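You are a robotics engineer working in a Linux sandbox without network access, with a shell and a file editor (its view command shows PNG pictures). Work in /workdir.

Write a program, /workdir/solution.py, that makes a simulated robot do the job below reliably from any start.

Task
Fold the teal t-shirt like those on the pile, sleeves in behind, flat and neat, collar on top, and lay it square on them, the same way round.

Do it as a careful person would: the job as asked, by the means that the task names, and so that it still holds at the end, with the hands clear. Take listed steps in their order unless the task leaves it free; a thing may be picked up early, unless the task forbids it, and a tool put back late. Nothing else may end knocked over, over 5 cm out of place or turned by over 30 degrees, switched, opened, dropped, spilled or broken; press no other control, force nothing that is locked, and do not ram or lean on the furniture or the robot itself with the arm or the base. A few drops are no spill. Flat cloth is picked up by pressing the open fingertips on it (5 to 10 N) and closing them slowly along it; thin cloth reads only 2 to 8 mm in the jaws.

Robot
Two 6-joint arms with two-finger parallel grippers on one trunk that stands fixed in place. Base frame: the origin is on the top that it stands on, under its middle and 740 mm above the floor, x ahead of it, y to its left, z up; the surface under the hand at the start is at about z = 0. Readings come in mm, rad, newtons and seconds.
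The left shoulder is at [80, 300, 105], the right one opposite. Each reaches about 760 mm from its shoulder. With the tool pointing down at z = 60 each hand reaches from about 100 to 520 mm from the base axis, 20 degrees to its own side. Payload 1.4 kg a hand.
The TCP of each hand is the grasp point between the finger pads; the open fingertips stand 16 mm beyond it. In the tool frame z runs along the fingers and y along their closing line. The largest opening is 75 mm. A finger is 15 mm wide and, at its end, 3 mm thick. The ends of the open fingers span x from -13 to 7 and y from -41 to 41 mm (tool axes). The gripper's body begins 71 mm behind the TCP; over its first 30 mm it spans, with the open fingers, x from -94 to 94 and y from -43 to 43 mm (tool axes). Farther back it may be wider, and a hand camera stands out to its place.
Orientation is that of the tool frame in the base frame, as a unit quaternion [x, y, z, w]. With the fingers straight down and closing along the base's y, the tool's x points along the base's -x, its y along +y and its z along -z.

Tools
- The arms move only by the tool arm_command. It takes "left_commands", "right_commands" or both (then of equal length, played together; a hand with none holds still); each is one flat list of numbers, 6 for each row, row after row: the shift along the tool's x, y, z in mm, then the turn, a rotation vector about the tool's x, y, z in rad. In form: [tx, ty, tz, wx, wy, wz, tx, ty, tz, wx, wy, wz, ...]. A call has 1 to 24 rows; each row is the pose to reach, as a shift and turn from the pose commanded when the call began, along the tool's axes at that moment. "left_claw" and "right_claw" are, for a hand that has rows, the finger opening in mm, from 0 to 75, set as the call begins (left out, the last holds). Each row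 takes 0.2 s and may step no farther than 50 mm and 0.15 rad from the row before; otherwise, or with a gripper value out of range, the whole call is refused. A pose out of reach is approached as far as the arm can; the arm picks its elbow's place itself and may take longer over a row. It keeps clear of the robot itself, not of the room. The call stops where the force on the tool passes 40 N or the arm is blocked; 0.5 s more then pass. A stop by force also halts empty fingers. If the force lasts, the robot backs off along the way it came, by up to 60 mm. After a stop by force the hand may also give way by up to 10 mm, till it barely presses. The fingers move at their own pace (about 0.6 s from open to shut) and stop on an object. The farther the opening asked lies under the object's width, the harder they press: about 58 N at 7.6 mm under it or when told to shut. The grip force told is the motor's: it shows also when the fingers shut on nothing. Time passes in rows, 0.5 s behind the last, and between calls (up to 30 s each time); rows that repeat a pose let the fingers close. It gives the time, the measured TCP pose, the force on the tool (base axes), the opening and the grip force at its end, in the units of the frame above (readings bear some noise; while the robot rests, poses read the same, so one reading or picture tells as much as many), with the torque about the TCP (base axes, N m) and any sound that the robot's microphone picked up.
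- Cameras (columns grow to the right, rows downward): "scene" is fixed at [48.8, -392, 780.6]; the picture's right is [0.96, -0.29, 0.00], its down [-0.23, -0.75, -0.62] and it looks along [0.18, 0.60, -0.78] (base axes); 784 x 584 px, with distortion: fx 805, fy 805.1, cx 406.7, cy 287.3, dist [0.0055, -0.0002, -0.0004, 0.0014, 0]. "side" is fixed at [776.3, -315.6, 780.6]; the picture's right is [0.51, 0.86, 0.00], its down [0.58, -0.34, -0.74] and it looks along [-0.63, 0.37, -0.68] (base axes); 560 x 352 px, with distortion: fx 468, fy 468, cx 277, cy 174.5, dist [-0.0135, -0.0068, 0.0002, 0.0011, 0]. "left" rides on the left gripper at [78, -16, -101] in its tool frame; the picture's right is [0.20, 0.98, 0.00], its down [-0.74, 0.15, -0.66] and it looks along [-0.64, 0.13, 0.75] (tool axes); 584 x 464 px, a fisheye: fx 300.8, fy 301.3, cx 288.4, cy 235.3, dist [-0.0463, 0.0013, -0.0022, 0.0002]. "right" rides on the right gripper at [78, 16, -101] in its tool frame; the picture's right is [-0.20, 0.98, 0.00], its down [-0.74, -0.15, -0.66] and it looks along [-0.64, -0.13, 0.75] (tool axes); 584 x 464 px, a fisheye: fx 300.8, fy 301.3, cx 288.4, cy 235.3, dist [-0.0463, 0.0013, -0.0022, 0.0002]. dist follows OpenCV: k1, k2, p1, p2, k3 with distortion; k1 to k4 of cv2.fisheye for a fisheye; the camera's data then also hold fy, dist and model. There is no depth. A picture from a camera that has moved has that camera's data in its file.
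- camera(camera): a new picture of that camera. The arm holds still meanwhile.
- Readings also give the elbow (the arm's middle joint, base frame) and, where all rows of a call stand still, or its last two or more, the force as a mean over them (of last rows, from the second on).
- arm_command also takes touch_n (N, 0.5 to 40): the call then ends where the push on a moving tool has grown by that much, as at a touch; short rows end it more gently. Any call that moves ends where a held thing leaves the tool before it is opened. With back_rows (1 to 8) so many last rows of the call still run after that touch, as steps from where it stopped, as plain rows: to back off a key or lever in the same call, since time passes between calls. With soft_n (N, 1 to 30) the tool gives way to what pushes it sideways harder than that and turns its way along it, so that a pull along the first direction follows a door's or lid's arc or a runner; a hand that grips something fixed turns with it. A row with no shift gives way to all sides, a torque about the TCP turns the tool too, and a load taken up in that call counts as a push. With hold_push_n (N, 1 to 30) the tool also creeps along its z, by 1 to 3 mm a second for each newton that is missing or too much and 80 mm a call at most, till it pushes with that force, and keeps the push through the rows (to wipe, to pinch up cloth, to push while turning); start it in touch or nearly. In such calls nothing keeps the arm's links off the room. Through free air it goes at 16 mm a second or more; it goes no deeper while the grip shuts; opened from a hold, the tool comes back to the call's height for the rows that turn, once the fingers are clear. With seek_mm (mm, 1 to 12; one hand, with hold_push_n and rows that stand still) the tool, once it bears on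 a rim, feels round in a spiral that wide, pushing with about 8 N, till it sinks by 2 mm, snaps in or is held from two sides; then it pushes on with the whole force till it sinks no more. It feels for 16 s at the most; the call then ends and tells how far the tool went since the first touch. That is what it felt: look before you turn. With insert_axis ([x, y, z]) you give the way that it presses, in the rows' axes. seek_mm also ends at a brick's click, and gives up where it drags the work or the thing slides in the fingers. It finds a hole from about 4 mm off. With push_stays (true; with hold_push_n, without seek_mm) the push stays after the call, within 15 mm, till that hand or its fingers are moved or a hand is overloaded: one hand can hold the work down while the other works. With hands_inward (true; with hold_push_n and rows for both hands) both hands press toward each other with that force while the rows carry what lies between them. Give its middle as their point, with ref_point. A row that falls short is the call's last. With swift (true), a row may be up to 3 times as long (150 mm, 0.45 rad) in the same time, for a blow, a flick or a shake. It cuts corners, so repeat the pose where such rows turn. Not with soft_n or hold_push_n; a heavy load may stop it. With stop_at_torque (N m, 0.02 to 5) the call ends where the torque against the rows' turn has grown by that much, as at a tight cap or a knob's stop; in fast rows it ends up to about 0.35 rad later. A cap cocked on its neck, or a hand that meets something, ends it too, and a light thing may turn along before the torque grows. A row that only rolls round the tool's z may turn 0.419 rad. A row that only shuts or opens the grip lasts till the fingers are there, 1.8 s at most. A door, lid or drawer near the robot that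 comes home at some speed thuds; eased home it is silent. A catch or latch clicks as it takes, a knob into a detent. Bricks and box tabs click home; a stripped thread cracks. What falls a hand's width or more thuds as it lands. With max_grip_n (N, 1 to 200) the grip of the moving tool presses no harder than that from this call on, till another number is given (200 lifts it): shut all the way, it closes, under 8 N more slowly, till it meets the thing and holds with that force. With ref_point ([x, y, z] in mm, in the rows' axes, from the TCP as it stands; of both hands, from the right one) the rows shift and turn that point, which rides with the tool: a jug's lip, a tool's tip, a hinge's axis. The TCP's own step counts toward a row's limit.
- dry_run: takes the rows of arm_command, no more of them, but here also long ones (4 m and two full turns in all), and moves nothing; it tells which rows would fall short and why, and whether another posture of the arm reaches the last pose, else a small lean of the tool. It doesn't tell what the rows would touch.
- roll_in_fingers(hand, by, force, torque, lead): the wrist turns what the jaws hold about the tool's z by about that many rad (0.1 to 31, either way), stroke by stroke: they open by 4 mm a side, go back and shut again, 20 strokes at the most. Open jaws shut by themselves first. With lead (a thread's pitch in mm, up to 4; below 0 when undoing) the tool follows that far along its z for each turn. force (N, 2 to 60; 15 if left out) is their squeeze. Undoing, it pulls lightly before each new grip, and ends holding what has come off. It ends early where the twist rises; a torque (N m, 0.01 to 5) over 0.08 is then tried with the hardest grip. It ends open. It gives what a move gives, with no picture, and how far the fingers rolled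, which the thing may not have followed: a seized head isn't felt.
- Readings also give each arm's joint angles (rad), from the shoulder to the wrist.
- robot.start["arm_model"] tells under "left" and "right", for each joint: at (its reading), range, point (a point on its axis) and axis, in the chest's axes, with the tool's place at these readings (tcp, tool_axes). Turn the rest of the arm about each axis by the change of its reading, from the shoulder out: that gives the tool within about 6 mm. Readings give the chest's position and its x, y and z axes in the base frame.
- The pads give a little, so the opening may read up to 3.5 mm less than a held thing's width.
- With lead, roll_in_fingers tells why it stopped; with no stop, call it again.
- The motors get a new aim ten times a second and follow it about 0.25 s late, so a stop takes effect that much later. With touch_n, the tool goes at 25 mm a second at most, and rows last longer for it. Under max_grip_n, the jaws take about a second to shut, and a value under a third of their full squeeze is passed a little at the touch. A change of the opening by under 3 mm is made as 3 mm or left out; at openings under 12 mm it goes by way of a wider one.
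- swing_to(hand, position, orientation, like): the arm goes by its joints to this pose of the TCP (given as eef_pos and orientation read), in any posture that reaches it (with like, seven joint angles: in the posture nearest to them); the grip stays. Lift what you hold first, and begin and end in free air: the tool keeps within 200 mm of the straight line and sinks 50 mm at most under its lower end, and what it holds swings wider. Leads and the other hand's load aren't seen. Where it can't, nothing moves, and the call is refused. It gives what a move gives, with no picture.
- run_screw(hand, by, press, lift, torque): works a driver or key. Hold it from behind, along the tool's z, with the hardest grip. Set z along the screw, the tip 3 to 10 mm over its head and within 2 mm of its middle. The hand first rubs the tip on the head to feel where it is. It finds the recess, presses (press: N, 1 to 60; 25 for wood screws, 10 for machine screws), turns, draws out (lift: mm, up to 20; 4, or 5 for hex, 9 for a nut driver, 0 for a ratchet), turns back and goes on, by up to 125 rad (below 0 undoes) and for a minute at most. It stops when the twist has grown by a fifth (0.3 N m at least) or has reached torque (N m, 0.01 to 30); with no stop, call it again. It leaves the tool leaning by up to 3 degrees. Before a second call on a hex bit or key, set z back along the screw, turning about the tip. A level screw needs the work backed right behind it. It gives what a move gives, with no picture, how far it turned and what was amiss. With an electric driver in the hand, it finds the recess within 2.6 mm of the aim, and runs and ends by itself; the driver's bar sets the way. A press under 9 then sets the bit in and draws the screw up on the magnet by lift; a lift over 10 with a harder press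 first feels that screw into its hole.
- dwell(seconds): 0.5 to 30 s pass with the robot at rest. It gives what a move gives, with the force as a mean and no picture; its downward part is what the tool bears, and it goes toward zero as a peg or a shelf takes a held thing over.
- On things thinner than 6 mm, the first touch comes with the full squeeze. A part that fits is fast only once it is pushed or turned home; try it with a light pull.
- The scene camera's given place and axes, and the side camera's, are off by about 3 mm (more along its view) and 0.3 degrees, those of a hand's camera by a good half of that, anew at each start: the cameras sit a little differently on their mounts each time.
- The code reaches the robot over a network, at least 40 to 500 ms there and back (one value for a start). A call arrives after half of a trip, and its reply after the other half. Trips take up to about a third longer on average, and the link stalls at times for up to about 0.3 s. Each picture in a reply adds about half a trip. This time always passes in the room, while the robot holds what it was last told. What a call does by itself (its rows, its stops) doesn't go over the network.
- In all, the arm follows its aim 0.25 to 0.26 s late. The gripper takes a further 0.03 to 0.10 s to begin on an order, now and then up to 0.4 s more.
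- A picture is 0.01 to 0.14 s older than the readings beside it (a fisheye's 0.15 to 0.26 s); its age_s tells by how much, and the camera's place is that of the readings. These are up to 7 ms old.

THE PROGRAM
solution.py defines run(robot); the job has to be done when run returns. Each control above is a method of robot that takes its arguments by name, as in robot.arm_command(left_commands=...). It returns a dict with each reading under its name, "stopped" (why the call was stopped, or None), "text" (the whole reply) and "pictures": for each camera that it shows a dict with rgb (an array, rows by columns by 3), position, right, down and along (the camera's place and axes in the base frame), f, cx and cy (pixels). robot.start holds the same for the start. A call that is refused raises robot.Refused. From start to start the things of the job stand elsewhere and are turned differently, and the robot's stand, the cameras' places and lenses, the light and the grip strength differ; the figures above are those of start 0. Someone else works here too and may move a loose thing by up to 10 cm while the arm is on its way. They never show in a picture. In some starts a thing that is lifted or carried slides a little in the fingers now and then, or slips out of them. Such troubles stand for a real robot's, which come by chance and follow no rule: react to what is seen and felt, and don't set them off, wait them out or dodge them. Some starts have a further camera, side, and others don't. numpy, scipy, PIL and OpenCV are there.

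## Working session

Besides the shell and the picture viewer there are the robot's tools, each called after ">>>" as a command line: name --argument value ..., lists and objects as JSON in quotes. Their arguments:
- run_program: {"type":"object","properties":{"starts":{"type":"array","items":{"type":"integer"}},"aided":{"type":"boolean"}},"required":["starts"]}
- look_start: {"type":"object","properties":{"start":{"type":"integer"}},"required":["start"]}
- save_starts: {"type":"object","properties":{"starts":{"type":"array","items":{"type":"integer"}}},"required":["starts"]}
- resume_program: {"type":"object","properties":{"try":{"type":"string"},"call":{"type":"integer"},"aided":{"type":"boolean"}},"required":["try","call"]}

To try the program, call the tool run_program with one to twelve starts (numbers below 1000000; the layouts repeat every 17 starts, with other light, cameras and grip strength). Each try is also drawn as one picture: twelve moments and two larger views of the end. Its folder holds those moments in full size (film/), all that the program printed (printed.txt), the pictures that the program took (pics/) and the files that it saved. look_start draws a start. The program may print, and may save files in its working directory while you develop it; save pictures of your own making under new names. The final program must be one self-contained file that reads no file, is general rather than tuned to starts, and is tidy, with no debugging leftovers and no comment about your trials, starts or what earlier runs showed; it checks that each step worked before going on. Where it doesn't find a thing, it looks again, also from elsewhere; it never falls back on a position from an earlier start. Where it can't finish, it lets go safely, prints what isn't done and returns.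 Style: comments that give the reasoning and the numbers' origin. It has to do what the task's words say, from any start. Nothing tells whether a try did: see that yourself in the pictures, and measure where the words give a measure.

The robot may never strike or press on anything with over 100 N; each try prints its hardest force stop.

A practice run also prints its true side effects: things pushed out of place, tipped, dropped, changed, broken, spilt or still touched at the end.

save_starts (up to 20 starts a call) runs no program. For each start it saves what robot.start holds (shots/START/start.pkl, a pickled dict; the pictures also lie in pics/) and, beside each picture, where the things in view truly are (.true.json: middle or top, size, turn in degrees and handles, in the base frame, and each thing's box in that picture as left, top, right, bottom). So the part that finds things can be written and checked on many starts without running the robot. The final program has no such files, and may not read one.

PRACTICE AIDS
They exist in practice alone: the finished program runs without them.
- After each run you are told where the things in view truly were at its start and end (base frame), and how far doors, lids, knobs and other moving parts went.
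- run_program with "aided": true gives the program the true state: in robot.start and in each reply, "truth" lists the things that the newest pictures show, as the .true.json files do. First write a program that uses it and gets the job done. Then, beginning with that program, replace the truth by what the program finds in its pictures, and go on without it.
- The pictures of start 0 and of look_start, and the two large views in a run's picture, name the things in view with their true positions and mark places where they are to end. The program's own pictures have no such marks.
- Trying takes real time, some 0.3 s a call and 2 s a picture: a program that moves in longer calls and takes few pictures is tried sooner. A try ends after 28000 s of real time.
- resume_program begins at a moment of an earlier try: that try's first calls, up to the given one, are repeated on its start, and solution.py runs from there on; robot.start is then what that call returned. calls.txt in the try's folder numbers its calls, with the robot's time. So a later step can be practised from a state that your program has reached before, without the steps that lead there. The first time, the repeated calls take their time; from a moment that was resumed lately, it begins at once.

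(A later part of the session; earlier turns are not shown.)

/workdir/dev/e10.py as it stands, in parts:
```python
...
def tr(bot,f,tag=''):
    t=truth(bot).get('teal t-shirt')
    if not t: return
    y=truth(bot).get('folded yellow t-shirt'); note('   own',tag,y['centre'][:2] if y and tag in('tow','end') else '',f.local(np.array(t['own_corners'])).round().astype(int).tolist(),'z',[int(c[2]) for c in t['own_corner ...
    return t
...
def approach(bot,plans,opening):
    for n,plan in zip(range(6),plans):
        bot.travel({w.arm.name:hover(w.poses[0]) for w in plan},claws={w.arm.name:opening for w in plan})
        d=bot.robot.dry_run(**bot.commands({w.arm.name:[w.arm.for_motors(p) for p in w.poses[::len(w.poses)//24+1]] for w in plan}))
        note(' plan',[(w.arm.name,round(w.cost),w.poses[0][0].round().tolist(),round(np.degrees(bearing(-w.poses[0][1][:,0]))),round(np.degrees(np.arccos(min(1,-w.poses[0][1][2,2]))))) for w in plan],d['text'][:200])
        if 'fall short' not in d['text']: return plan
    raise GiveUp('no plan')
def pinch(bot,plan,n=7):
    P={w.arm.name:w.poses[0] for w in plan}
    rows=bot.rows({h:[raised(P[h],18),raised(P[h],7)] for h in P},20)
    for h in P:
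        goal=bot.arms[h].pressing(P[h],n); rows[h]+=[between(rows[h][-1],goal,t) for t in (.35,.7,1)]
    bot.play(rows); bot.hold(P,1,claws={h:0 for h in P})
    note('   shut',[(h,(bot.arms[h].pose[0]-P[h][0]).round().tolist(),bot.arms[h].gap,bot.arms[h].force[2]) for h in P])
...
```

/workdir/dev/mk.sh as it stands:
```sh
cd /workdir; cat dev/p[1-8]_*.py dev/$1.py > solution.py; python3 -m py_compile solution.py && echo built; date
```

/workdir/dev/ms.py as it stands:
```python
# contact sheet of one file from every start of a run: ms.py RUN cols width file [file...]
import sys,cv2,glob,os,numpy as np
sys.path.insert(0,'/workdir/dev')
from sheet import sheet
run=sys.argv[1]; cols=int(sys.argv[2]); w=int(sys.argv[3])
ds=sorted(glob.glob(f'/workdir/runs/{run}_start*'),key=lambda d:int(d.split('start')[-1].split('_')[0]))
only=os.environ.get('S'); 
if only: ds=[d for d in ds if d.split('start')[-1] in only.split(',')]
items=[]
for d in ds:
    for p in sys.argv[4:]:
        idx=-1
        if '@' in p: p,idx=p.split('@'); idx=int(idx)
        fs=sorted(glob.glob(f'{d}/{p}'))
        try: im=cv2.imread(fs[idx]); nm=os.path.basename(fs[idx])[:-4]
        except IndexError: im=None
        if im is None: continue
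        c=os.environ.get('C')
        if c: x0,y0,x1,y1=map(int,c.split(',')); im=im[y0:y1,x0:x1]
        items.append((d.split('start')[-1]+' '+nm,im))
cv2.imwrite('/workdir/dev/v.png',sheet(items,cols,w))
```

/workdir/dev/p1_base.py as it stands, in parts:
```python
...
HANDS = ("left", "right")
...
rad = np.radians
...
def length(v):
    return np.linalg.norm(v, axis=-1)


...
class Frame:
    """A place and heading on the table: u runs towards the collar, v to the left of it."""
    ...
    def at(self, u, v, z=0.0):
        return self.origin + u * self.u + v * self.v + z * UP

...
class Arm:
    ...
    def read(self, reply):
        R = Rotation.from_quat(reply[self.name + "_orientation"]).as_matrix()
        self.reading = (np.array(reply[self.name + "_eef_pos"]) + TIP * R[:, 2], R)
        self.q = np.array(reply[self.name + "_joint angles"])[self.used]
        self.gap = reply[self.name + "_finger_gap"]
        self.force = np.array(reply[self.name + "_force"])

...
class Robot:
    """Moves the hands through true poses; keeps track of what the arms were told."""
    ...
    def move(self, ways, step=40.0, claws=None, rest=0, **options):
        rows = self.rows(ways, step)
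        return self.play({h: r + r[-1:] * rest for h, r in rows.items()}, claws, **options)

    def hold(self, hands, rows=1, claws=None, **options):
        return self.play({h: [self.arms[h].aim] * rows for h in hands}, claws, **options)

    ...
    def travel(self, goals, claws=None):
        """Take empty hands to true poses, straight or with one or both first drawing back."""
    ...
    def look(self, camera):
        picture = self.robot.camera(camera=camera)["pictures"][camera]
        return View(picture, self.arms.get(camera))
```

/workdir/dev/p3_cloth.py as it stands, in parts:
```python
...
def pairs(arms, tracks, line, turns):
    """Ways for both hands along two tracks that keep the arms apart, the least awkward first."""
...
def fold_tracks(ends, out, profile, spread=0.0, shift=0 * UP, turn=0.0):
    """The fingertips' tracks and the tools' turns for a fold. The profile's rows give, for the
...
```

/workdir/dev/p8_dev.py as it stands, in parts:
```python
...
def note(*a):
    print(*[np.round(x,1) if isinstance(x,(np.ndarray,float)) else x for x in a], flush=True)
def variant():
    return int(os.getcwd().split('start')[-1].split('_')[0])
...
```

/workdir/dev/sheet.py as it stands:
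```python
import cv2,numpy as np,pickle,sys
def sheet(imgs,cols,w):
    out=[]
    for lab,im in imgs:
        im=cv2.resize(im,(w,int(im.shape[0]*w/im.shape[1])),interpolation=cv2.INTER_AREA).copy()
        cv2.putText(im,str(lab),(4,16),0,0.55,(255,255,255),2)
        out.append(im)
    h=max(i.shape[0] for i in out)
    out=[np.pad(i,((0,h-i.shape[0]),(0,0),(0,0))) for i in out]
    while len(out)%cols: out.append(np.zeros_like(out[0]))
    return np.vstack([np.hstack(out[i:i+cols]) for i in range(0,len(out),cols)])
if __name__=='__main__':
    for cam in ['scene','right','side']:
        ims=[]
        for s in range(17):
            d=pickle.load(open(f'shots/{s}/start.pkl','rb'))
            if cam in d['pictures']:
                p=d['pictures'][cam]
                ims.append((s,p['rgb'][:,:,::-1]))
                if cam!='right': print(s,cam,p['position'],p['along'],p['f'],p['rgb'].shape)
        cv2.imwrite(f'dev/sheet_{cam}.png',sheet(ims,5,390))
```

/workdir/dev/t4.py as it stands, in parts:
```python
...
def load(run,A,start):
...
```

>>> run_program --starts '[7,24,41,58,4,21,38,55,10,27,44,61]' --aided true

```text
start 7: the program ran to its end; ended at 109 s after 60 calls; force stops 0; side effects: none; picture: runs/012_start7/film.png
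truly, at the start (base frame, mm): teal t-shirt middle [353.0, 84.0, 2.0], its own corners (two of the hem, then the upper outer ends) [[89.0, -23.0, 2.0], [364.0, -193.0, 7.0], [628.0, 45.0, 3.0], [202.0, 316.0, 2.0]], the middle of its top edge [462.0, 255.0, 2.0], 100% lying open; folded yellow t-shirt middle [423.0, -302.0, 31.0], turned -16.0 degrees; folded red t-shirt middle [435.0, -297.0, 10.0], turned -18.0 degrees; starch tin middle [177.0, 559.0, 159.0], turned -45.0 degrees
truly, at the end (base frame, mm): teal t-shirt middle [341.0, -13.0, 16.0], its own corners (two of the hem, then the upper outer ends) [[323.0, 33.0, 2.0], [376.0, 38.0, 1.0], [421.0, 39.0, 1.0], [327.0, 73.0, 18.0]], the middle of its top edge [332.0, 98.0, 2.0], 31% lying open; folded yellow t-shirt middle [422.0, -303.0, 31.0], turned -17.0 degrees; folded red t-shirt middle [436.0, -298.0, 10.0], turned -18.0 degrees; starch tin middle [177.0, 559.0, 159.0], turned -45.0 degrees; soap tin middle [85.0, 651.0, 139.0], turned -45.0 degrees

start 24: the program ran to its end; ended at 128 s after 60 calls; force stops 0; side effects: none; picture: runs/012_start24/film.png
truly, at the start (base frame, mm): teal t-shirt middle [353.0, 84.0, 2.0], its own corners (two of the hem, then the upper outer ends) [[89.0, -23.0, 2.0], [364.0, -193.0, 7.0], [628.0, 45.0, 3.0], [202.0, 316.0, 2.0]], the middle of its top edge [462.0, 255.0, 2.0], 100% lying open; folded yellow t-shirt middle [423.0, -302.0, 31.0], turned -16.0 degrees; folded red t-shirt middle [435.0, -297.0, 10.0], turned -18.0 degrees; starch tin middle [177.0, 559.0, 159.0], turned -45.0 degrees
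truly, at the end (base frame, mm): teal t-shirt middle [340.0, -37.0, 13.0], its own corners (two of the hem, then the upper outer ends) [[396.0, 64.0, 9.0], [383.0, 16.0, 3.0], [311.0, 9.0, 1.0], [387.0, 39.0, 14.0]], the middle of its top edge [405.0, 52.0, 9.0], 28% lying open; folded yellow t-shirt middle [434.0, -285.0, 31.0], turned -7.0 degrees; folded red t-shirt middle [444.0, -314.0, 10.0], turned -18.0 degrees; starch tin middle [177.0, 559.0, 159.0], turned -45.0 degrees

start 41: the program ran to its end; ended at 120 s after 60 calls; force stops 0; side effects: none; picture: runs/012_start41/film.png
truly, at the start (base frame, mm): teal t-shirt middle [353.0, 84.0, 2.0], its own corners (two of the hem, then the upper outer ends) [[89.0, -23.0, 2.0], [364.0, -193.0, 7.0], [628.0, 45.0, 3.0], [202.0, 316.0, 2.0]], the middle of its top edge [462.0, 255.0, 2.0], 100% lying open; folded yellow t-shirt middle [423.0, -302.0, 31.0], turned -16.0 degrees; folded red t-shirt middle [435.0, -297.0, 10.0], turned -18.0 degrees; starch tin middle [177.0, 559.0, 159.0], turned -45.0 degrees
truly, at the end (base frame, mm): teal t-shirt middle [322.0, -8.0, 15.0], its own corners (two of the hem, then the upper outer ends) [[367.0, 49.0, 2.0], [426.0, -19.0, 2.0], [411.0, 49.0, 3.0], [370.0, 33.0, 12.0]], the middle of its top edge [326.0, 103.0, 2.0], 32% lying open; folded yellow t-shirt middle [424.0, -303.0, 31.0], turned -16.0 degrees; folded red t-shirt middle [436.0, -298.0, 10.0], turned -18.0 degrees; starch tin middle [177.0, 559.0, 159.0], turned -45.0 degrees; soap tin middle [85.0, 651.0, 139.0], turned -45.0 degrees

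start 58: the program ran to its end; ended at 104 s after 62 calls; force stops 0; side effects: none; picture: runs/012_start58/film.png
truly, at the start (base frame, mm): teal t-shirt middle [353.0, 84.0, 2.0], its own corners (two of the hem, then the upper outer ends) [[89.0, -23.0, 2.0], [364.0, -193.0, 7.0], [628.0, 45.0, 3.0], [202.0, 316.0, 2.0]], the middle of its top edge [462.0, 255.0, 2.0], 100% lying open; folded yellow t-shirt middle [423.0, -302.0, 31.0], turned -16.0 degrees; folded red t-shirt middle [435.0, -297.0, 10.0], turned -18.0 degrees; starch tin middle [177.0, 559.0, 159.0], turned -45.0 degrees
truly, at the end (base frame, mm): teal t-shirt middle [396.0, -306.0, 51.0], its own corners (two of the hem, then the upper outer ends) [[366.0, -227.0, 50.0], [409.0, -249.0, 48.0], [414.0, -303.0, 59.0], [393.0, -272.0, 48.0]], the middle of its top edge [450.0, -205.0, 43.0], 29% lying open; folded yellow t-shirt middle [424.0, -303.0, 31.0], turned -15.0 degrees; folded red t-shirt middle [435.0, -297.0, 10.0], turned -18.0 degrees; soap tin middle [85.0, 651.0, 139.0], turned -45.0 degrees

start 4: the program ran to its end; ended at 129 s after 62 calls; force stops 0; side effects: none; picture: runs/012_start4/film.png
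truly, at the start (base frame, mm): teal t-shirt middle [402.0, 90.0, 2.0], its own corners (two of the hem, then the upper outer ends) [[134.0, 189.0, 2.0], [223.0, -132.0, 2.0], [579.0, -123.0, 3.0], [445.0, 363.0, 3.0]], the middle of its top edge [597.0, 143.0, 2.0], 100% lying open; folded yellow t-shirt middle [348.0, -330.0, 31.0], turned -66.0 degrees; folded red t-shirt middle [360.0, -333.0, 10.0], turned -69.0 degrees; button tin middle [670.0, -460.0, 146.0], turned -90.0 degrees; starch tin middle [670.0, 520.0, 159.0], turned -90.0 degrees; soap tin middle [670.0, 650.0, 139.0], turned -90.0 degrees
truly, at the end (base frame, mm): teal t-shirt middle [346.0, -340.0, 54.0], its own corners (two of the hem, then the upper outer ends) [[396.0, -202.0, 54.0], [417.0, -324.0, 47.0], [357.0, -263.0, 43.0], [417.0, -379.0, 61.0]], the middle of its top edge [459.0, -320.0, 43.0], 28% lying open; folded yellow t-shirt middle [348.0, -330.0, 31.0], turned -66.0 degrees; folded red t-shirt middle [360.0, -333.0, 10.0], turned -69.0 degrees; button tin middle [670.0, -460.0, 146.0], turned -90.0 degrees; starch tin middle [670.0, 520.0, 159.0], turned -90.0 degrees

start 21: the program ran to its end; ended at 118 s after 60 calls; force stops 0; side effects: none; picture: runs/012_start21/film.png
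truly, at the start (base frame, mm): teal t-shirt middle [402.0, 90.0, 2.0], its own corners (two of the hem, then the upper outer ends) [[134.0, 189.0, 2.0], [223.0, -132.0, 2.0], [579.0, -123.0, 3.0], [445.0, 363.0, 3.0]], the middle of its top edge [597.0, 143.0, 2.0], 100% lying open; folded yellow t-shirt middle [348.0, -330.0, 31.0], turned -66.0 degrees; folded red t-shirt middle [360.0, -333.0, 10.0], turned -69.0 degrees; button tin middle [670.0, -460.0, 146.0], turned -90.0 degrees; starch tin middle [670.0, 520.0, 159.0], turned -90.0 degrees; soap tin middle [670.0, 650.0, 139.0], turned -90.0 degrees
truly, at the end (base frame, mm): teal t-shirt middle [353.0, -342.0, 54.0], its own corners (two of the hem, then the upper outer ends) [[426.0, -234.0, 54.0], [424.0, -313.0, 46.0], [372.0, -251.0, 46.0], [423.0, -382.0, 59.0]], the middle of its top edge [461.0, -321.0, 48.0], 26% lying open; folded yellow t-shirt middle [348.0, -331.0, 31.0], turned -66.0 degrees; folded red t-shirt middle [360.0, -333.0, 10.0], turned -69.0 degrees; button tin middle [670.0, -460.0, 146.0], turned -90.0 degrees; starch tin middle [670.0, 520.0, 159.0], turned -90.0 degrees

start 38: the program ran to its end; ended at 123 s after 60 calls; force stops 0; side effects: none; picture: runs/012_start38/film.png
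truly, at the start (base frame, mm): teal t-shirt middle [402.0, 90.0, 2.0], its own corners (two of the hem, then the upper outer ends) [[134.0, 189.0, 2.0], [223.0, -132.0, 2.0], [579.0, -123.0, 3.0], [445.0, 363.0, 3.0]], the middle of its top edge [597.0, 143.0, 2.0], 100% lying open; folded yellow t-shirt middle [348.0, -330.0, 31.0], turned -66.0 degrees; folded red t-shirt middle [360.0, -333.0, 10.0], turned -69.0 degrees; button tin middle [670.0, -460.0, 146.0], turned -90.0 degrees; starch tin middle [670.0, 520.0, 159.0], turned -90.0 degrees; soap tin middle [670.0, 650.0, 139.0], turned -90.0 degrees
truly, at the end (base frame, mm): teal t-shirt middle [341.0, -323.0, 55.0], its own corners (two of the hem, then the upper outer ends) [[418.0, -267.0, 46.0], [413.0, -326.0, 43.0], [367.0, -262.0, 51.0], [428.0, -353.0, 58.0]], the middle of its top edge [445.0, -278.0, 43.0], 27% lying open; folded yellow t-shirt middle [351.0, -341.0, 31.0], turned -65.0 degrees; folded red t-shirt middle [361.0, -335.0, 10.0], turned -69.0 degrees; button tin middle [670.0, -460.0, 146.0], turned -90.0 degrees; starch tin middle [670.0, 520.0, 159.0], turned -90.0 degrees

start 55: the program ran to its end; ended at 120 s after 60 calls; force stops 0; side effects: none; picture: runs/012_start55/film.png
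truly, at the start (base frame, mm): teal t-shirt middle [402.0, 90.0, 2.0], its own corners (two of the hem, then the upper outer ends) [[134.0, 189.0, 2.0], [223.0, -132.0, 2.0], [579.0, -123.0, 3.0], [445.0, 363.0, 3.0]], the middle of its top edge [597.0, 143.0, 2.0], 100% lying open; folded yellow t-shirt middle [348.0, -330.0, 31.0], turned -66.0 degrees; folded red t-shirt middle [360.0, -333.0, 10.0], turned -69.0 degrees; button tin middle [670.0, -460.0, 146.0], turned -90.0 degrees; starch tin middle [670.0, 520.0, 159.0], turned -90.0 degrees; soap tin middle [670.0, 650.0, 139.0], turned -90.0 degrees
truly, at the end (base frame, mm): teal t-shirt middle [343.0, -323.0, 56.0], its own corners (two of the hem, then the upper outer ends) [[420.0, -272.0, 43.0], [410.0, -281.0, 44.0], [344.0, -241.0, 45.0], [391.0, -326.0, 50.0]], the middle of its top edge [446.0, -291.0, 43.0], 25% lying open; folded yellow t-shirt middle [349.0, -346.0, 31.0], turned -63.0 degrees; folded red t-shirt middle [360.0, -335.0, 10.0], turned -68.0 degrees; button tin middle [670.0, -460.0, 146.0], turned -90.0 degrees; starch tin middle [670.0, 520.0, 159.0], turned -90.0 degrees

start 10: the program ran to its end; ended at 134 s after 60 calls; force stops 0; side effects: none; picture: runs/012_start10/film.png
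truly, at the start (base frame, mm): teal t-shirt middle [335.0, 29.0, 2.0], its own corners (two of the hem, then the upper outer ends) [[75.0, 146.0, 2.0], [141.0, -180.0, 2.0], [498.0, -195.0, 3.0], [397.0, 299.0, 3.0]], the middle of its top edge [534.0, 70.0, 2.0], 100% lying open; folded yellow t-shirt middle [287.0, -400.0, 31.0], turned -118.0 degrees; folded red t-shirt middle [291.0, -407.0, 10.0], turned -120.0 degrees; starch tin middle [620.0, 470.0, 159.0], turned -90.0 degrees; button tin middle [620.0, -510.0, 146.0], turned -90.0 degrees; soap tin middle [620.0, 600.0, 139.0], turned -90.0 degrees
truly, at the end (base frame, mm): teal t-shirt middle [304.0, -379.0, 55.0], its own corners (two of the hem, then the upper outer ends) [[378.0, -348.0, 16.0], [362.0, -409.0, 50.0], [362.0, -384.0, 43.0], [379.0, -352.0, 61.0]], the middle of its top edge [374.0, -468.0, 43.0], 26% lying open; folded yellow t-shirt middle [274.0, -418.0, 31.0], turned -118.0 degrees; folded red t-shirt middle [290.0, -407.0, 10.0], turned -120.0 degrees; starch tin middle [620.0, 470.0, 159.0], turned -90.0 degrees; button tin middle [620.0, -510.0, 146.0], turned -90.0 degrees; soap tin middle [620.0, 600.0, 139.0], turned -90.0 degrees

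start 27: the program ran to its end; ended at 118 s after 60 calls; force stops 0; side effects: none; picture: runs/012_start27/film.png
truly, at the start (base frame, mm): teal t-shirt middle [335.0, 29.0, 2.0], its own corners (two of the hem, then the upper outer ends) [[75.0, 146.0, 2.0], [141.0, -180.0, 2.0], [498.0, -195.0, 3.0], [397.0, 299.0, 3.0]], the middle of its top edge [534.0, 70.0, 2.0], 100% lying open; folded yellow t-shirt middle [287.0, -400.0, 31.0], turned -118.0 degrees; folded red t-shirt middle [291.0, -407.0, 10.0], turned -120.0 degrees; starch tin middle [620.0, 470.0, 159.0], turned -90.0 degrees; button tin middle [620.0, -510.0, 146.0], turned -90.0 degrees; soap tin middle [620.0, 600.0, 139.0], turned -90.0 degrees
truly, at the end (base frame, mm): teal t-shirt middle [287.0, -391.0, 52.0], its own corners (two of the hem, then the upper outer ends) [[381.0, -378.0, 25.0], [339.0, -454.0, 45.0], [350.0, -371.0, 36.0], [340.0, -414.0, 46.0]], the middle of its top edge [372.0, -449.0, 43.0], 27% lying open; folded yellow t-shirt middle [267.0, -441.0, 31.0], turned -113.0 degrees; folded red t-shirt middle [285.0, -419.0, 10.0], turned -119.0 degrees; starch tin middle [620.0, 470.0, 159.0], turned -90.0 degrees; button tin middle [620.0, -510.0, 146.0], turned -90.0 degrees; soap tin middle [620.0, 600.0, 139.0], turned -90.0 degrees

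start 44: the program ran to its end; ended at 123 s after 60 calls; force stops 0; side effects: none; picture: runs/012_start44/film.png
truly, at the start (base frame, mm): teal t-shirt middle [335.0, 29.0, 2.0], its own corners (two of the hem, then the upper outer ends) [[75.0, 146.0, 2.0], [141.0, -180.0, 2.0], [498.0, -195.0, 3.0], [397.0, 299.0, 3.0]], the middle of its top edge [534.0, 70.0, 2.0], 100% lying open; folded yellow t-shirt middle [287.0, -400.0, 31.0], turned -118.0 degrees; folded red t-shirt middle [291.0, -407.0, 10.0], turned -120.0 degrees; starch tin middle [620.0, 470.0, 159.0], turned -90.0 degrees; button tin middle [620.0, -510.0, 146.0], turned -90.0 degrees; soap tin middle [620.0, 600.0, 139.0], turned -90.0 degrees
truly, at the end (base frame, mm): teal t-shirt middle [288.0, -395.0, 56.0], its own corners (two of the hem, then the upper outer ends) [[381.0, -367.0, 45.0], [284.0, -483.0, 43.0], [302.0, -466.0, 67.0], [327.0, -437.0, 43.0]], the middle of its top edge [386.0, -442.0, 43.0], 28% lying open; folded yellow t-shirt middle [277.0, -418.0, 31.0], turned -117.0 degrees; folded red t-shirt middle [288.0, -411.0, 10.0], turned -120.0 degrees; starch tin middle [620.0, 470.0, 159.0], turned -90.0 degrees; button tin middle [620.0, -510.0, 146.0], turned -90.0 degrees; soap tin middle [620.0, 600.0, 139.0], turned -90.0 degrees

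start 61: the program ran to its end; ended at 132 s after 60 calls; force stops 0; side effects: none; picture: runs/012_start61/film.png
truly, at the start (base frame, mm): teal t-shirt middle [335.0, 29.0, 2.0], its own corners (two of the hem, then the upper outer ends) [[75.0, 146.0, 2.0], [141.0, -180.0, 2.0], [498.0, -195.0, 3.0], [397.0, 299.0, 3.0]], the middle of its top edge [534.0, 70.0, 2.0], 100% lying open; folded yellow t-shirt middle [287.0, -400.0, 31.0], turned -118.0 degrees; folded red t-shirt middle [291.0, -407.0, 10.0], turned -120.0 degrees; starch tin middle [620.0, 470.0, 159.0], turned -90.0 degrees; button tin middle [620.0, -510.0, 146.0], turned -90.0 degrees; soap tin middle [620.0, 600.0, 139.0], turned -90.0 degrees
truly, at the end (base frame, mm): teal t-shirt middle [304.0, -375.0, 47.0], its own corners (two of the hem, then the upper outer ends) [[403.0, -340.0, 5.0], [348.0, -436.0, 54.0], [312.0, -380.0, 56.0], [407.0, -268.0, 1.0]], the middle of its top edge [373.0, -465.0, 43.0], 33% lying open; folded yellow t-shirt middle [287.0, -400.0, 31.0], turned -118.0 degrees; folded red t-shirt middle [291.0, -407.0, 10.0], turned -120.0 degrees; starch tin middle [620.0, 470.0, 159.0], turned -90.0 degrees; button tin middle [620.0, -510.0, 146.0], turned -90.0 degrees
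```

```bash
cd /workdir; S=4,7,10,21,24,27,38,41,44,55,58,61 python3 dev/ms.py 012 6 300 half.png end.png
```

```text
(no output)
```

View /workdir/dev/v.png

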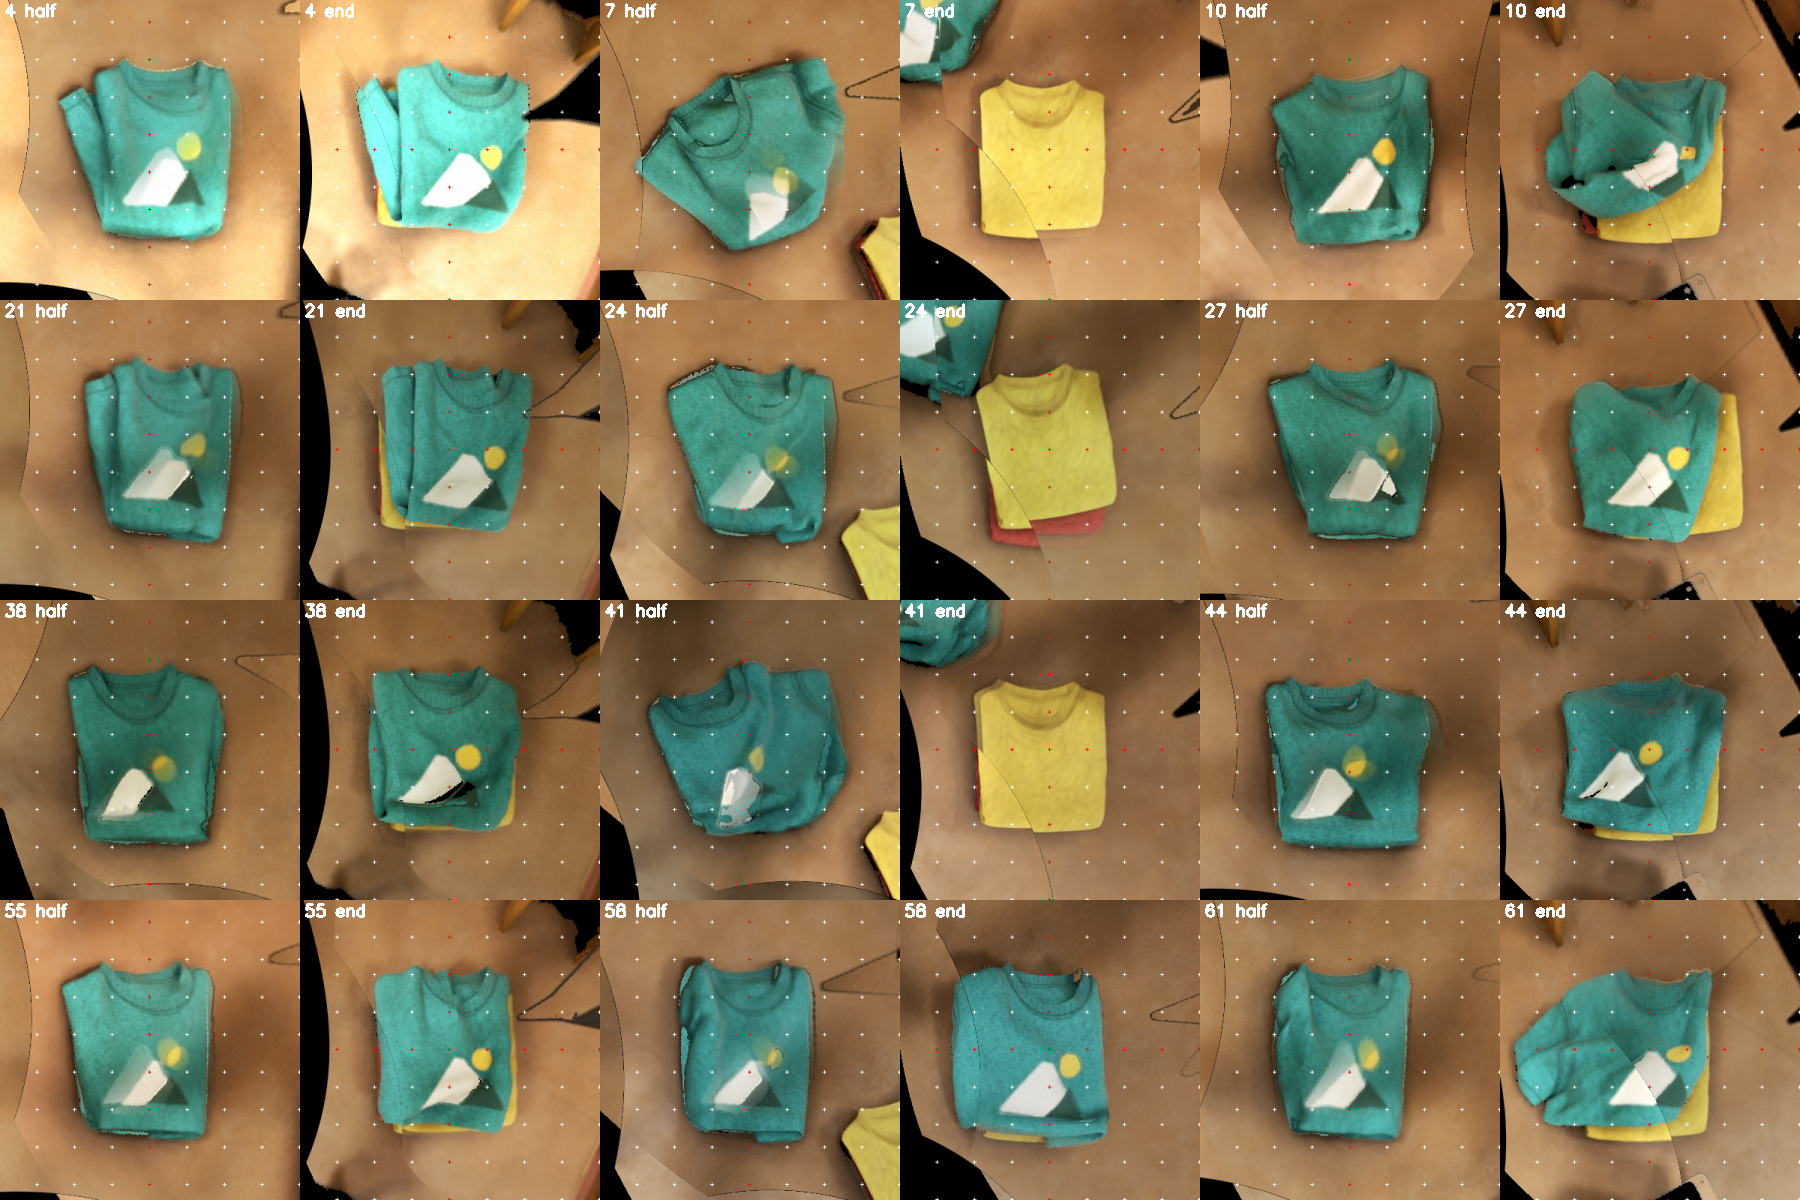

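```bash
cd /workdir/runs; for s in 55 58 61; do echo "== $s"; sed 's/np.float64//g; s/every row is in reach//; s/\.0,/,/g; s/\.0\]/]/g' 012_start$s/log.txt | cut -c1-200 | grep -v -E "^ plan|^side|^half|down"; done;  for s in 7 24 41; do grep -A4 -E "^tow" 012_start$s/log.txt | cut -c1-150| sed -n '1p;3p'; done; S=55,58,61 python3 ../dev/ms.py 012 5 380 s0.png s1.png 'pics/*_left.png@-3' 'pics/*_left.png@-2' 'pics/*_right.png@-1'
```

```text
== 55
variant 3
(177, 28, 15.4 deg) 7.2
   shut [('left', [-2, -2, -2], 4.6, (5.9)), ('right', [-1, -0, -1], 4.3, (7.4))]
  seen (11, -119, 36.8 deg) 0.9
   own   [[391, 117], [360, -166], [324, -190], [379, 202]] z [1, 2, 1, 1] neck [433  -4] top 48.0 open 0.5
  near 218.0 -5.6 left 
   shut [('right', [1, 3, 1], 6.2, (8.6)), ('left', [-1, -0, -1], 7.2, (6.6))]
  seen (44, -165, 32.9 deg) 0.7
   own   [[394, 121], [405, 7], [345, 51], [386, 204]] z [2, 5, 1, 1] neck [437   0] top 43.0 open 0.4
  near 220.1 -3.1 left 
   shut [('right', [1, 6, 4], 6, (9.2)), ('left', [-3, 2, -1], 5.3, (8.1))]
   own half  [[415, 22], [404, 22], [351, 74], [368, -11]] z [1, 2, 1, 11] neck [434   5] top 34.0 open 0.3
   packet (47, -169, 35.1 deg) near 216 far 435 right -88 left 92 [-7.6 -2.5  7. ]
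tow phi 68.0 hitch 14.3 364.2
   shut [('right', [-3, 1, -2], 5.8, (5.2))]
   own tow [348, -330] [[172, 185], [162, 179], [103, 232], [128, 152]] z [2, 5, 1, 32] neck [192 165] top 107.0 open 0.2
   own tow [348, -330] [[133, 108], [124, 104], [72, 161], [92, 89]] z [5, 11, 1, 50] neck [140  86] top 108.0 open 0.2
   own tow [349, -346] [[90, 23], [77, 20], [33, 83], [40, -14]] z [43, 44, 46, 50] neck [105  -1] top 85.0 open 0.2
   end [-1.  5.  1.] 5.8
   own end [349, -346] [[89, 24], [77, 20], [33, 83], [41, -14]] z [43, 44, 45, 50] neck [105  -4] top 81.0 open 0.2
   packet (50, -469, 25.8 deg) near 222 far 433 right -89 left 89 [-4.4  0.9  2. ]
RESULT [7.2 5.5] 1.8 177.6 119.3
== 58
variant 3
(227, -110, 57.8 deg) 7.0
   shut [('left', [-2, 3, -3], 4, (4.9)), ('right', [-2, 3, -3], 4.2, (7.5))]
  seen (88, -238, 54.3 deg) 0.9
   own   [[359, 137], [360, -174], [319, -182], [332, 160]] z [2, 2, 1, 1] neck [436  -5] top 27.0 open 0.5
  near 218.4 -3.8 left 
   shut [('right', [1, 2, 0], 5.6, (8.7)), ('left', [-3, 5, -5], 5, (6.6))]
  seen (141, -278, 50.8 deg) 1.0
   own   [[365, 137], [393, 4], [335, 64], [333, 180]] z [2, 9, 1, 1] neck [437  -1] top 32.0 open 0.4
  near 222.8 -3.8 left 
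   shut [('right', [1, 2, 2], 6, (8.8)), ('left', [3, -3, -2], 7.8, (8.1))]
   own half  [[365, 30], [393, 12], [339, -9], [348, -7]] z [19, 9, 11, 12] neck [434   2] top 47.0 open 0.2
   packet (137, -275, 50.0 deg) near 217 far 437 right -88 left 88 [-6.   1.1  2.7]
tow phi 40.0 hitch 39.5 439.3
   shut [('right', [0, 2, -4], 4, (4.4))]
   own tow [423, -302] [[169, 136], [174, 107], [115, 114], [124, 112]] z [18, 9, 15, 14] neck [211  75] top 106.0 open 0.2
   own tow [424, -303] [[99, 126], [110, 112], [59, 95], [69, 98]] z [24, 23, 49, 48] neck [148  83] top 107.0 open 0.2
   own tow [424, -303] [[57, 75], [46, 27], [-4, 7], [21, 37]] z [49, 47, 58, 48] neck [101   0] top 82.0 open 0.3
   end [0. 4. 2.] 3.6
   own end [424, -303] [[56, 75], [47, 28], [-3, 8], [21, 37]] z [50, 48, 59, 48] neck [101   1] top 75.0 open 0.3
   packet (305, -610, 73.9 deg) near 221 far 431 right -100 left 100 [-10.1   4.6   1.2]
RESULT [ 5.6 27.8] -0.4 200.0 104.2
== 61
variant 3
(106, -13, 11.5 deg) 10.0
   shut [('left', [-3, -1, -0], 4.6, (7.5)), ('right', [-3, -2, -3], 3.6, (4.5))]
  seen (16, -114, 35.6 deg) 0.9
   own   [[357, 156], [368, -168], [328, -195], [380, 204]] z [2, 2, 1, 2] neck [437  -6] top 32.0 open 0.5
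  near 216.3 -0.9 left 
   shut [('right', [2, 4, -0], 6.9, (6.9)), ('left', [-2, 2, -2], 6.9, (5.5))]
  seen (77, -197, 38.4 deg) 0.9
   own   [[366, 159], [394, -17], [354, 62], [387, 207]] z [2, 15, 1, 2] neck [433  -8] top 31.0 open 0.4
  near 217.8 -2.1 left 
   shut [('right', [1, 7, 1], 6.1, (8.4)), ('left', [-2, 1, -1], 7.3, (8.3))]
   own half  [[390, 6], [399, -1], [348, -25], [367, -18]] z [20, 17, 15, 13] neck [430  -2] top 41.0 open 0.2
   packet (68, -185, 37.4 deg) near 216 far 433 right -86 left 86 [-4.5 -2.4  4.3]
tow phi 103.0 hitch 34.5 406.0
   shut [('right', [-3, 5, -2], 8, (5.3))]
   own tow [287, -400] [[41, 248], [59, 218], [20, 202], [30, 223]] z [10, 36, 48, 1] neck [ 86 226] top 110.0 open 0.2
   own tow [287, -400] [[53, 198], [64, 105], [9, 127], [39, 194]] z [5, 49, 34, 1] neck [98 93] top 111.0 open 0.2
   own tow [287, -400] [[77, 111], [69, -5], [13, 27], [44, 173]] z [5, 54, 55, 1] neck [106 -17] top 84.0 open 0.3
   end [3. 4. 0.] 7.3
   own end [287, -400] [[74, 107], [71, -3], [13, 29], [44, 173]] z [5, 54, 56, 1] neck [106 -17] top 79.0 open 0.3
   packet (20, -204, -31.8 deg) near 226 far 425 right -103 left 113 [ 2.4  2.5 -1.8]
RESULT [11.2 30.6] -2.9 216.5 131.2
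tow phi 40.0 hitch 25.5 454.4
   shut [('right', [-5.0, 2.0, -9.0], 0.0, np.float64(3.7))]
tow phi 40.0 hitch 36.4 448.6
   shut [('right', [-6.0, 2.0, -2.0], 0.0, np.float64(3.1))]
tow phi 40.0 hitch 23.1 456.5
   shut [('right', [-2.0, 1.0, -6.0], 0.0, np.float64(4.6))]
```

View /workdir/dev/v.png

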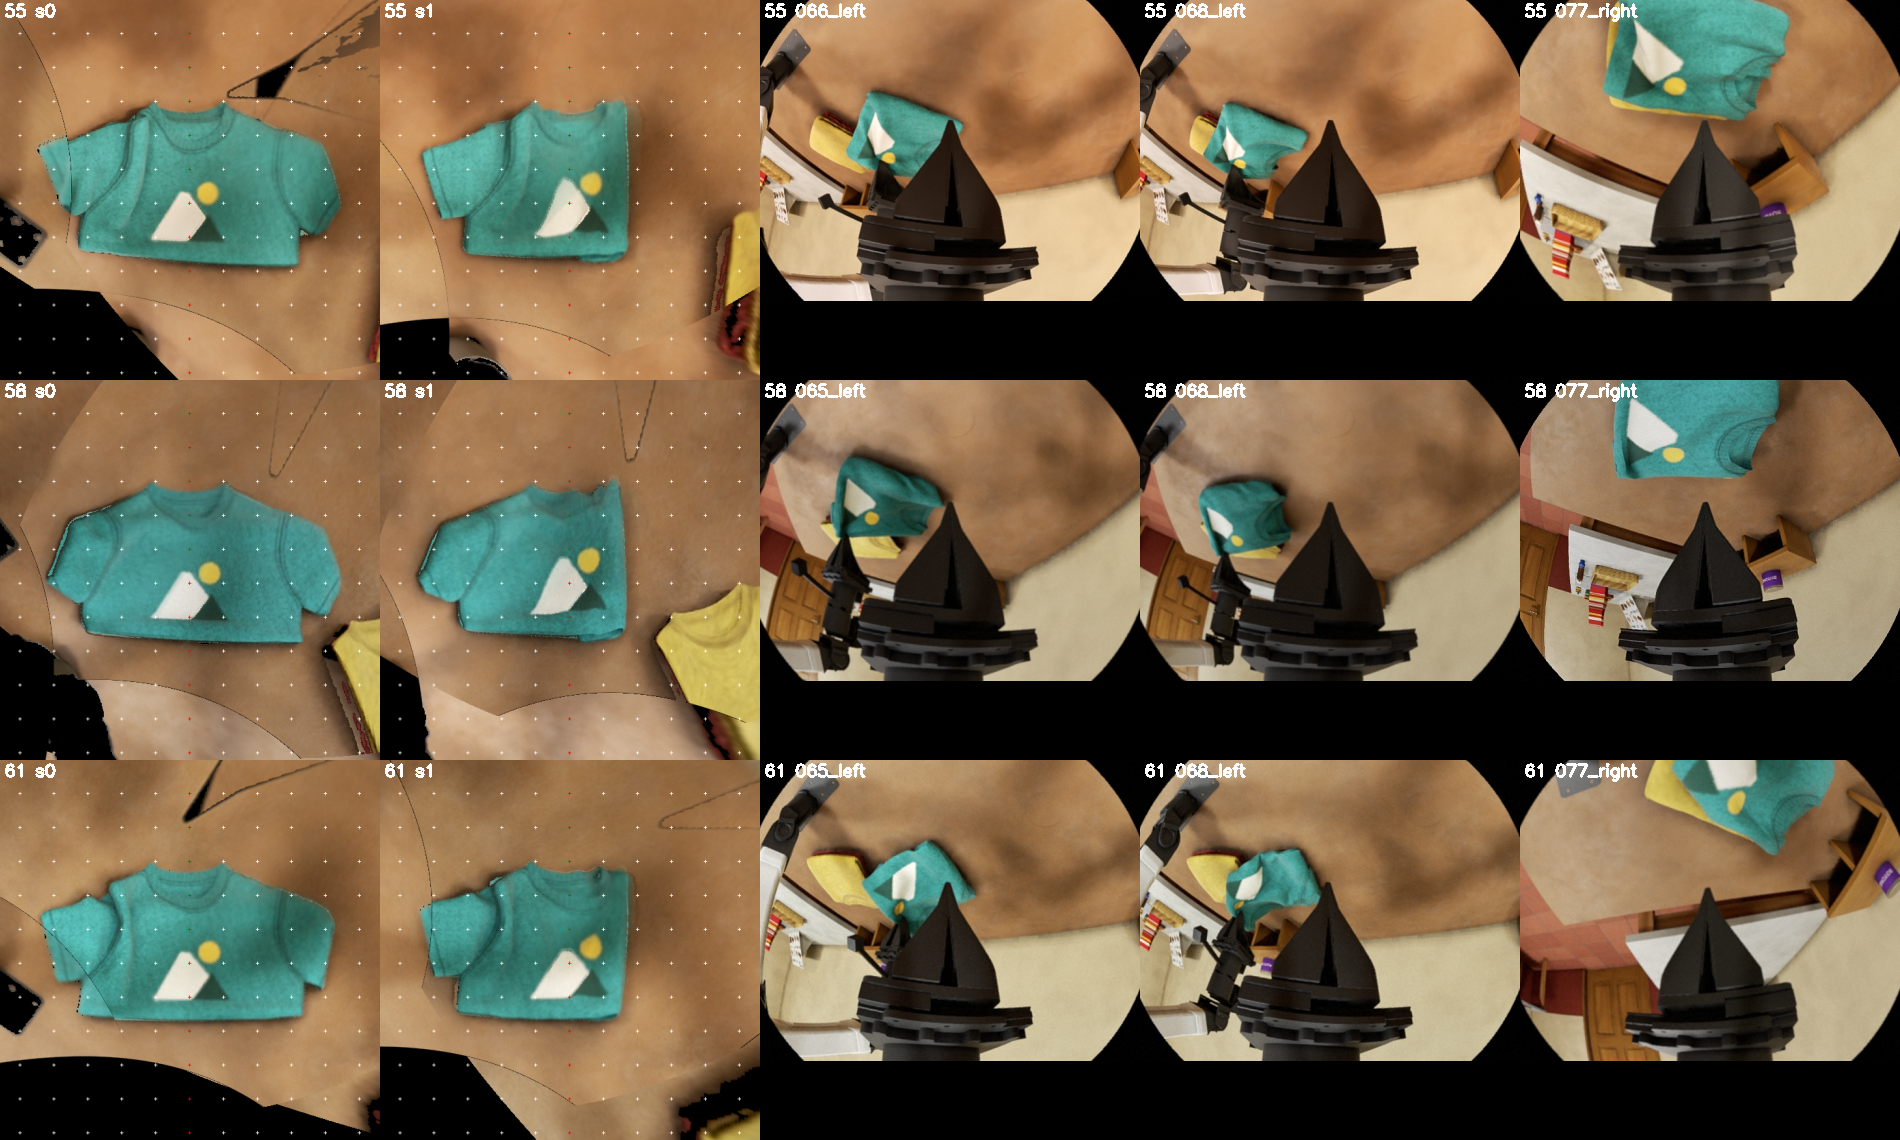

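```bash
cd /workdir/dev; sed -n 24,42p ../runs/012_start61/calls.txt | tr '\n' ';'; echo; ls ../runs/012_start61/pics | grep png | tr '\n' ' '; python3 - <<'EOF'
s=open('e10.py').read()
s=s[:s.index('STAGE=')]
s+='''
class Resumed:
    def __init__(s,robot,n):
        s.r=robot; s.start=dict(pickle.load(open('/workdir/shots/%d/start.pkl'%(n%17),'rb')))
    def __getattr__(s,k): return getattr(s.r,k)
def resume(robot,run):
    import sys; sys.stdout=open('log.txt','w')
    bot=Robot(Resumed(robot,variant()))
    for h,e in pickle.load(open('/workdir/runs/%s_start%d/err.pkl'%(run,variant()),'rb')).items():
        a=bot.arms[h]; a.error=e; a.read(robot.start); a.aim=a.reading
    return bot,int(os.getcwd().split('/')[-1][:3])
def fold_seen(bot,f,ends,out,profile,opening,stops,**k):
    plan=approach(bot,pairs(bot.arms,*fold_tracks(ends,out,profile,**k)),opening); pinch(bot,plan)
    P=np.array([p[0] for p in plan[0].poses]); sz=np.c_[(P-P[0])@out,P[:,2]]; i=1
    for j in [int(np.argmin(length(sz-np.array(profile[s][:2]))))+1 for s in stops]+[-2]:
        bot.move({w.arm.name:w.poses[i:j] for w in plan},step=30); i=j; [bot.look(c) for c in bot.fixed]; tr(bot,f,str(sz[j-1].round()))
    bot.hold(HANDS,1,claws={h:25 for h in HANDS}); bot.move({w.arm.name:w.poses[-2:] for w in plan},step=30)
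def run(robot):
    bot,k=resume(robot,'012'); f=Frame((77,-197),rad(38.4)); near=218; note('variant',k)
    prof={0:[(0,6,0,0),(0,28,0,0),(-25,90,0,0),(-75,150,0,0),(-130,185,0,0),(-180,185,0,0),(-180,160,0,0),(-160,140,0,0),(-25,25,0,0),(-10,18,0,0)]}[0]
    fold_seen(bot,f,[f.at(near+25,79),f.at(388,79)],f.v,prof,60,(3,5,6,8))
    bot.travel({h:bot.arms[h].park for h in HANDS}); [bot.look(c) for c in bot.fixed]; tr(bot,f,'half')
'''
open('e11.py','w').write(s)
EOF
sh mk.sh e11
```

```text
24 48.9 s arm_command;25 54.9 s arm_command;26 60.4 s arm_command;27 61.8 s arm_command;28 63.3 s arm_command;29 67.0 s arm_command;30 67.5 s camera;31 70.8 s arm_command;32 71.3 s camera;33 77.2 s arm_command;34 77.7 s dry_run;35 80.0 s arm_command;36 85.9 s arm_command;37 91.0 s arm_command;38 92.6 s arm_command;39 94.1 s arm_command;40 97.3 s arm_command;41 97.8 s camera;42 101.1 s arm_command;
000_left.png 000_right.png 000_scene.png 000_side.png 002_left.png 003_right.png 006_left.png 007_right.png 009_left.png 010_right.png 024_left.png 026_right.png 039_left.png 041_right.png 054_left.png 056_right.png 065_left.png 068_left.png 070_left.png 075_right.png 077_right.png built
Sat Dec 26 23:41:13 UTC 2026
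```

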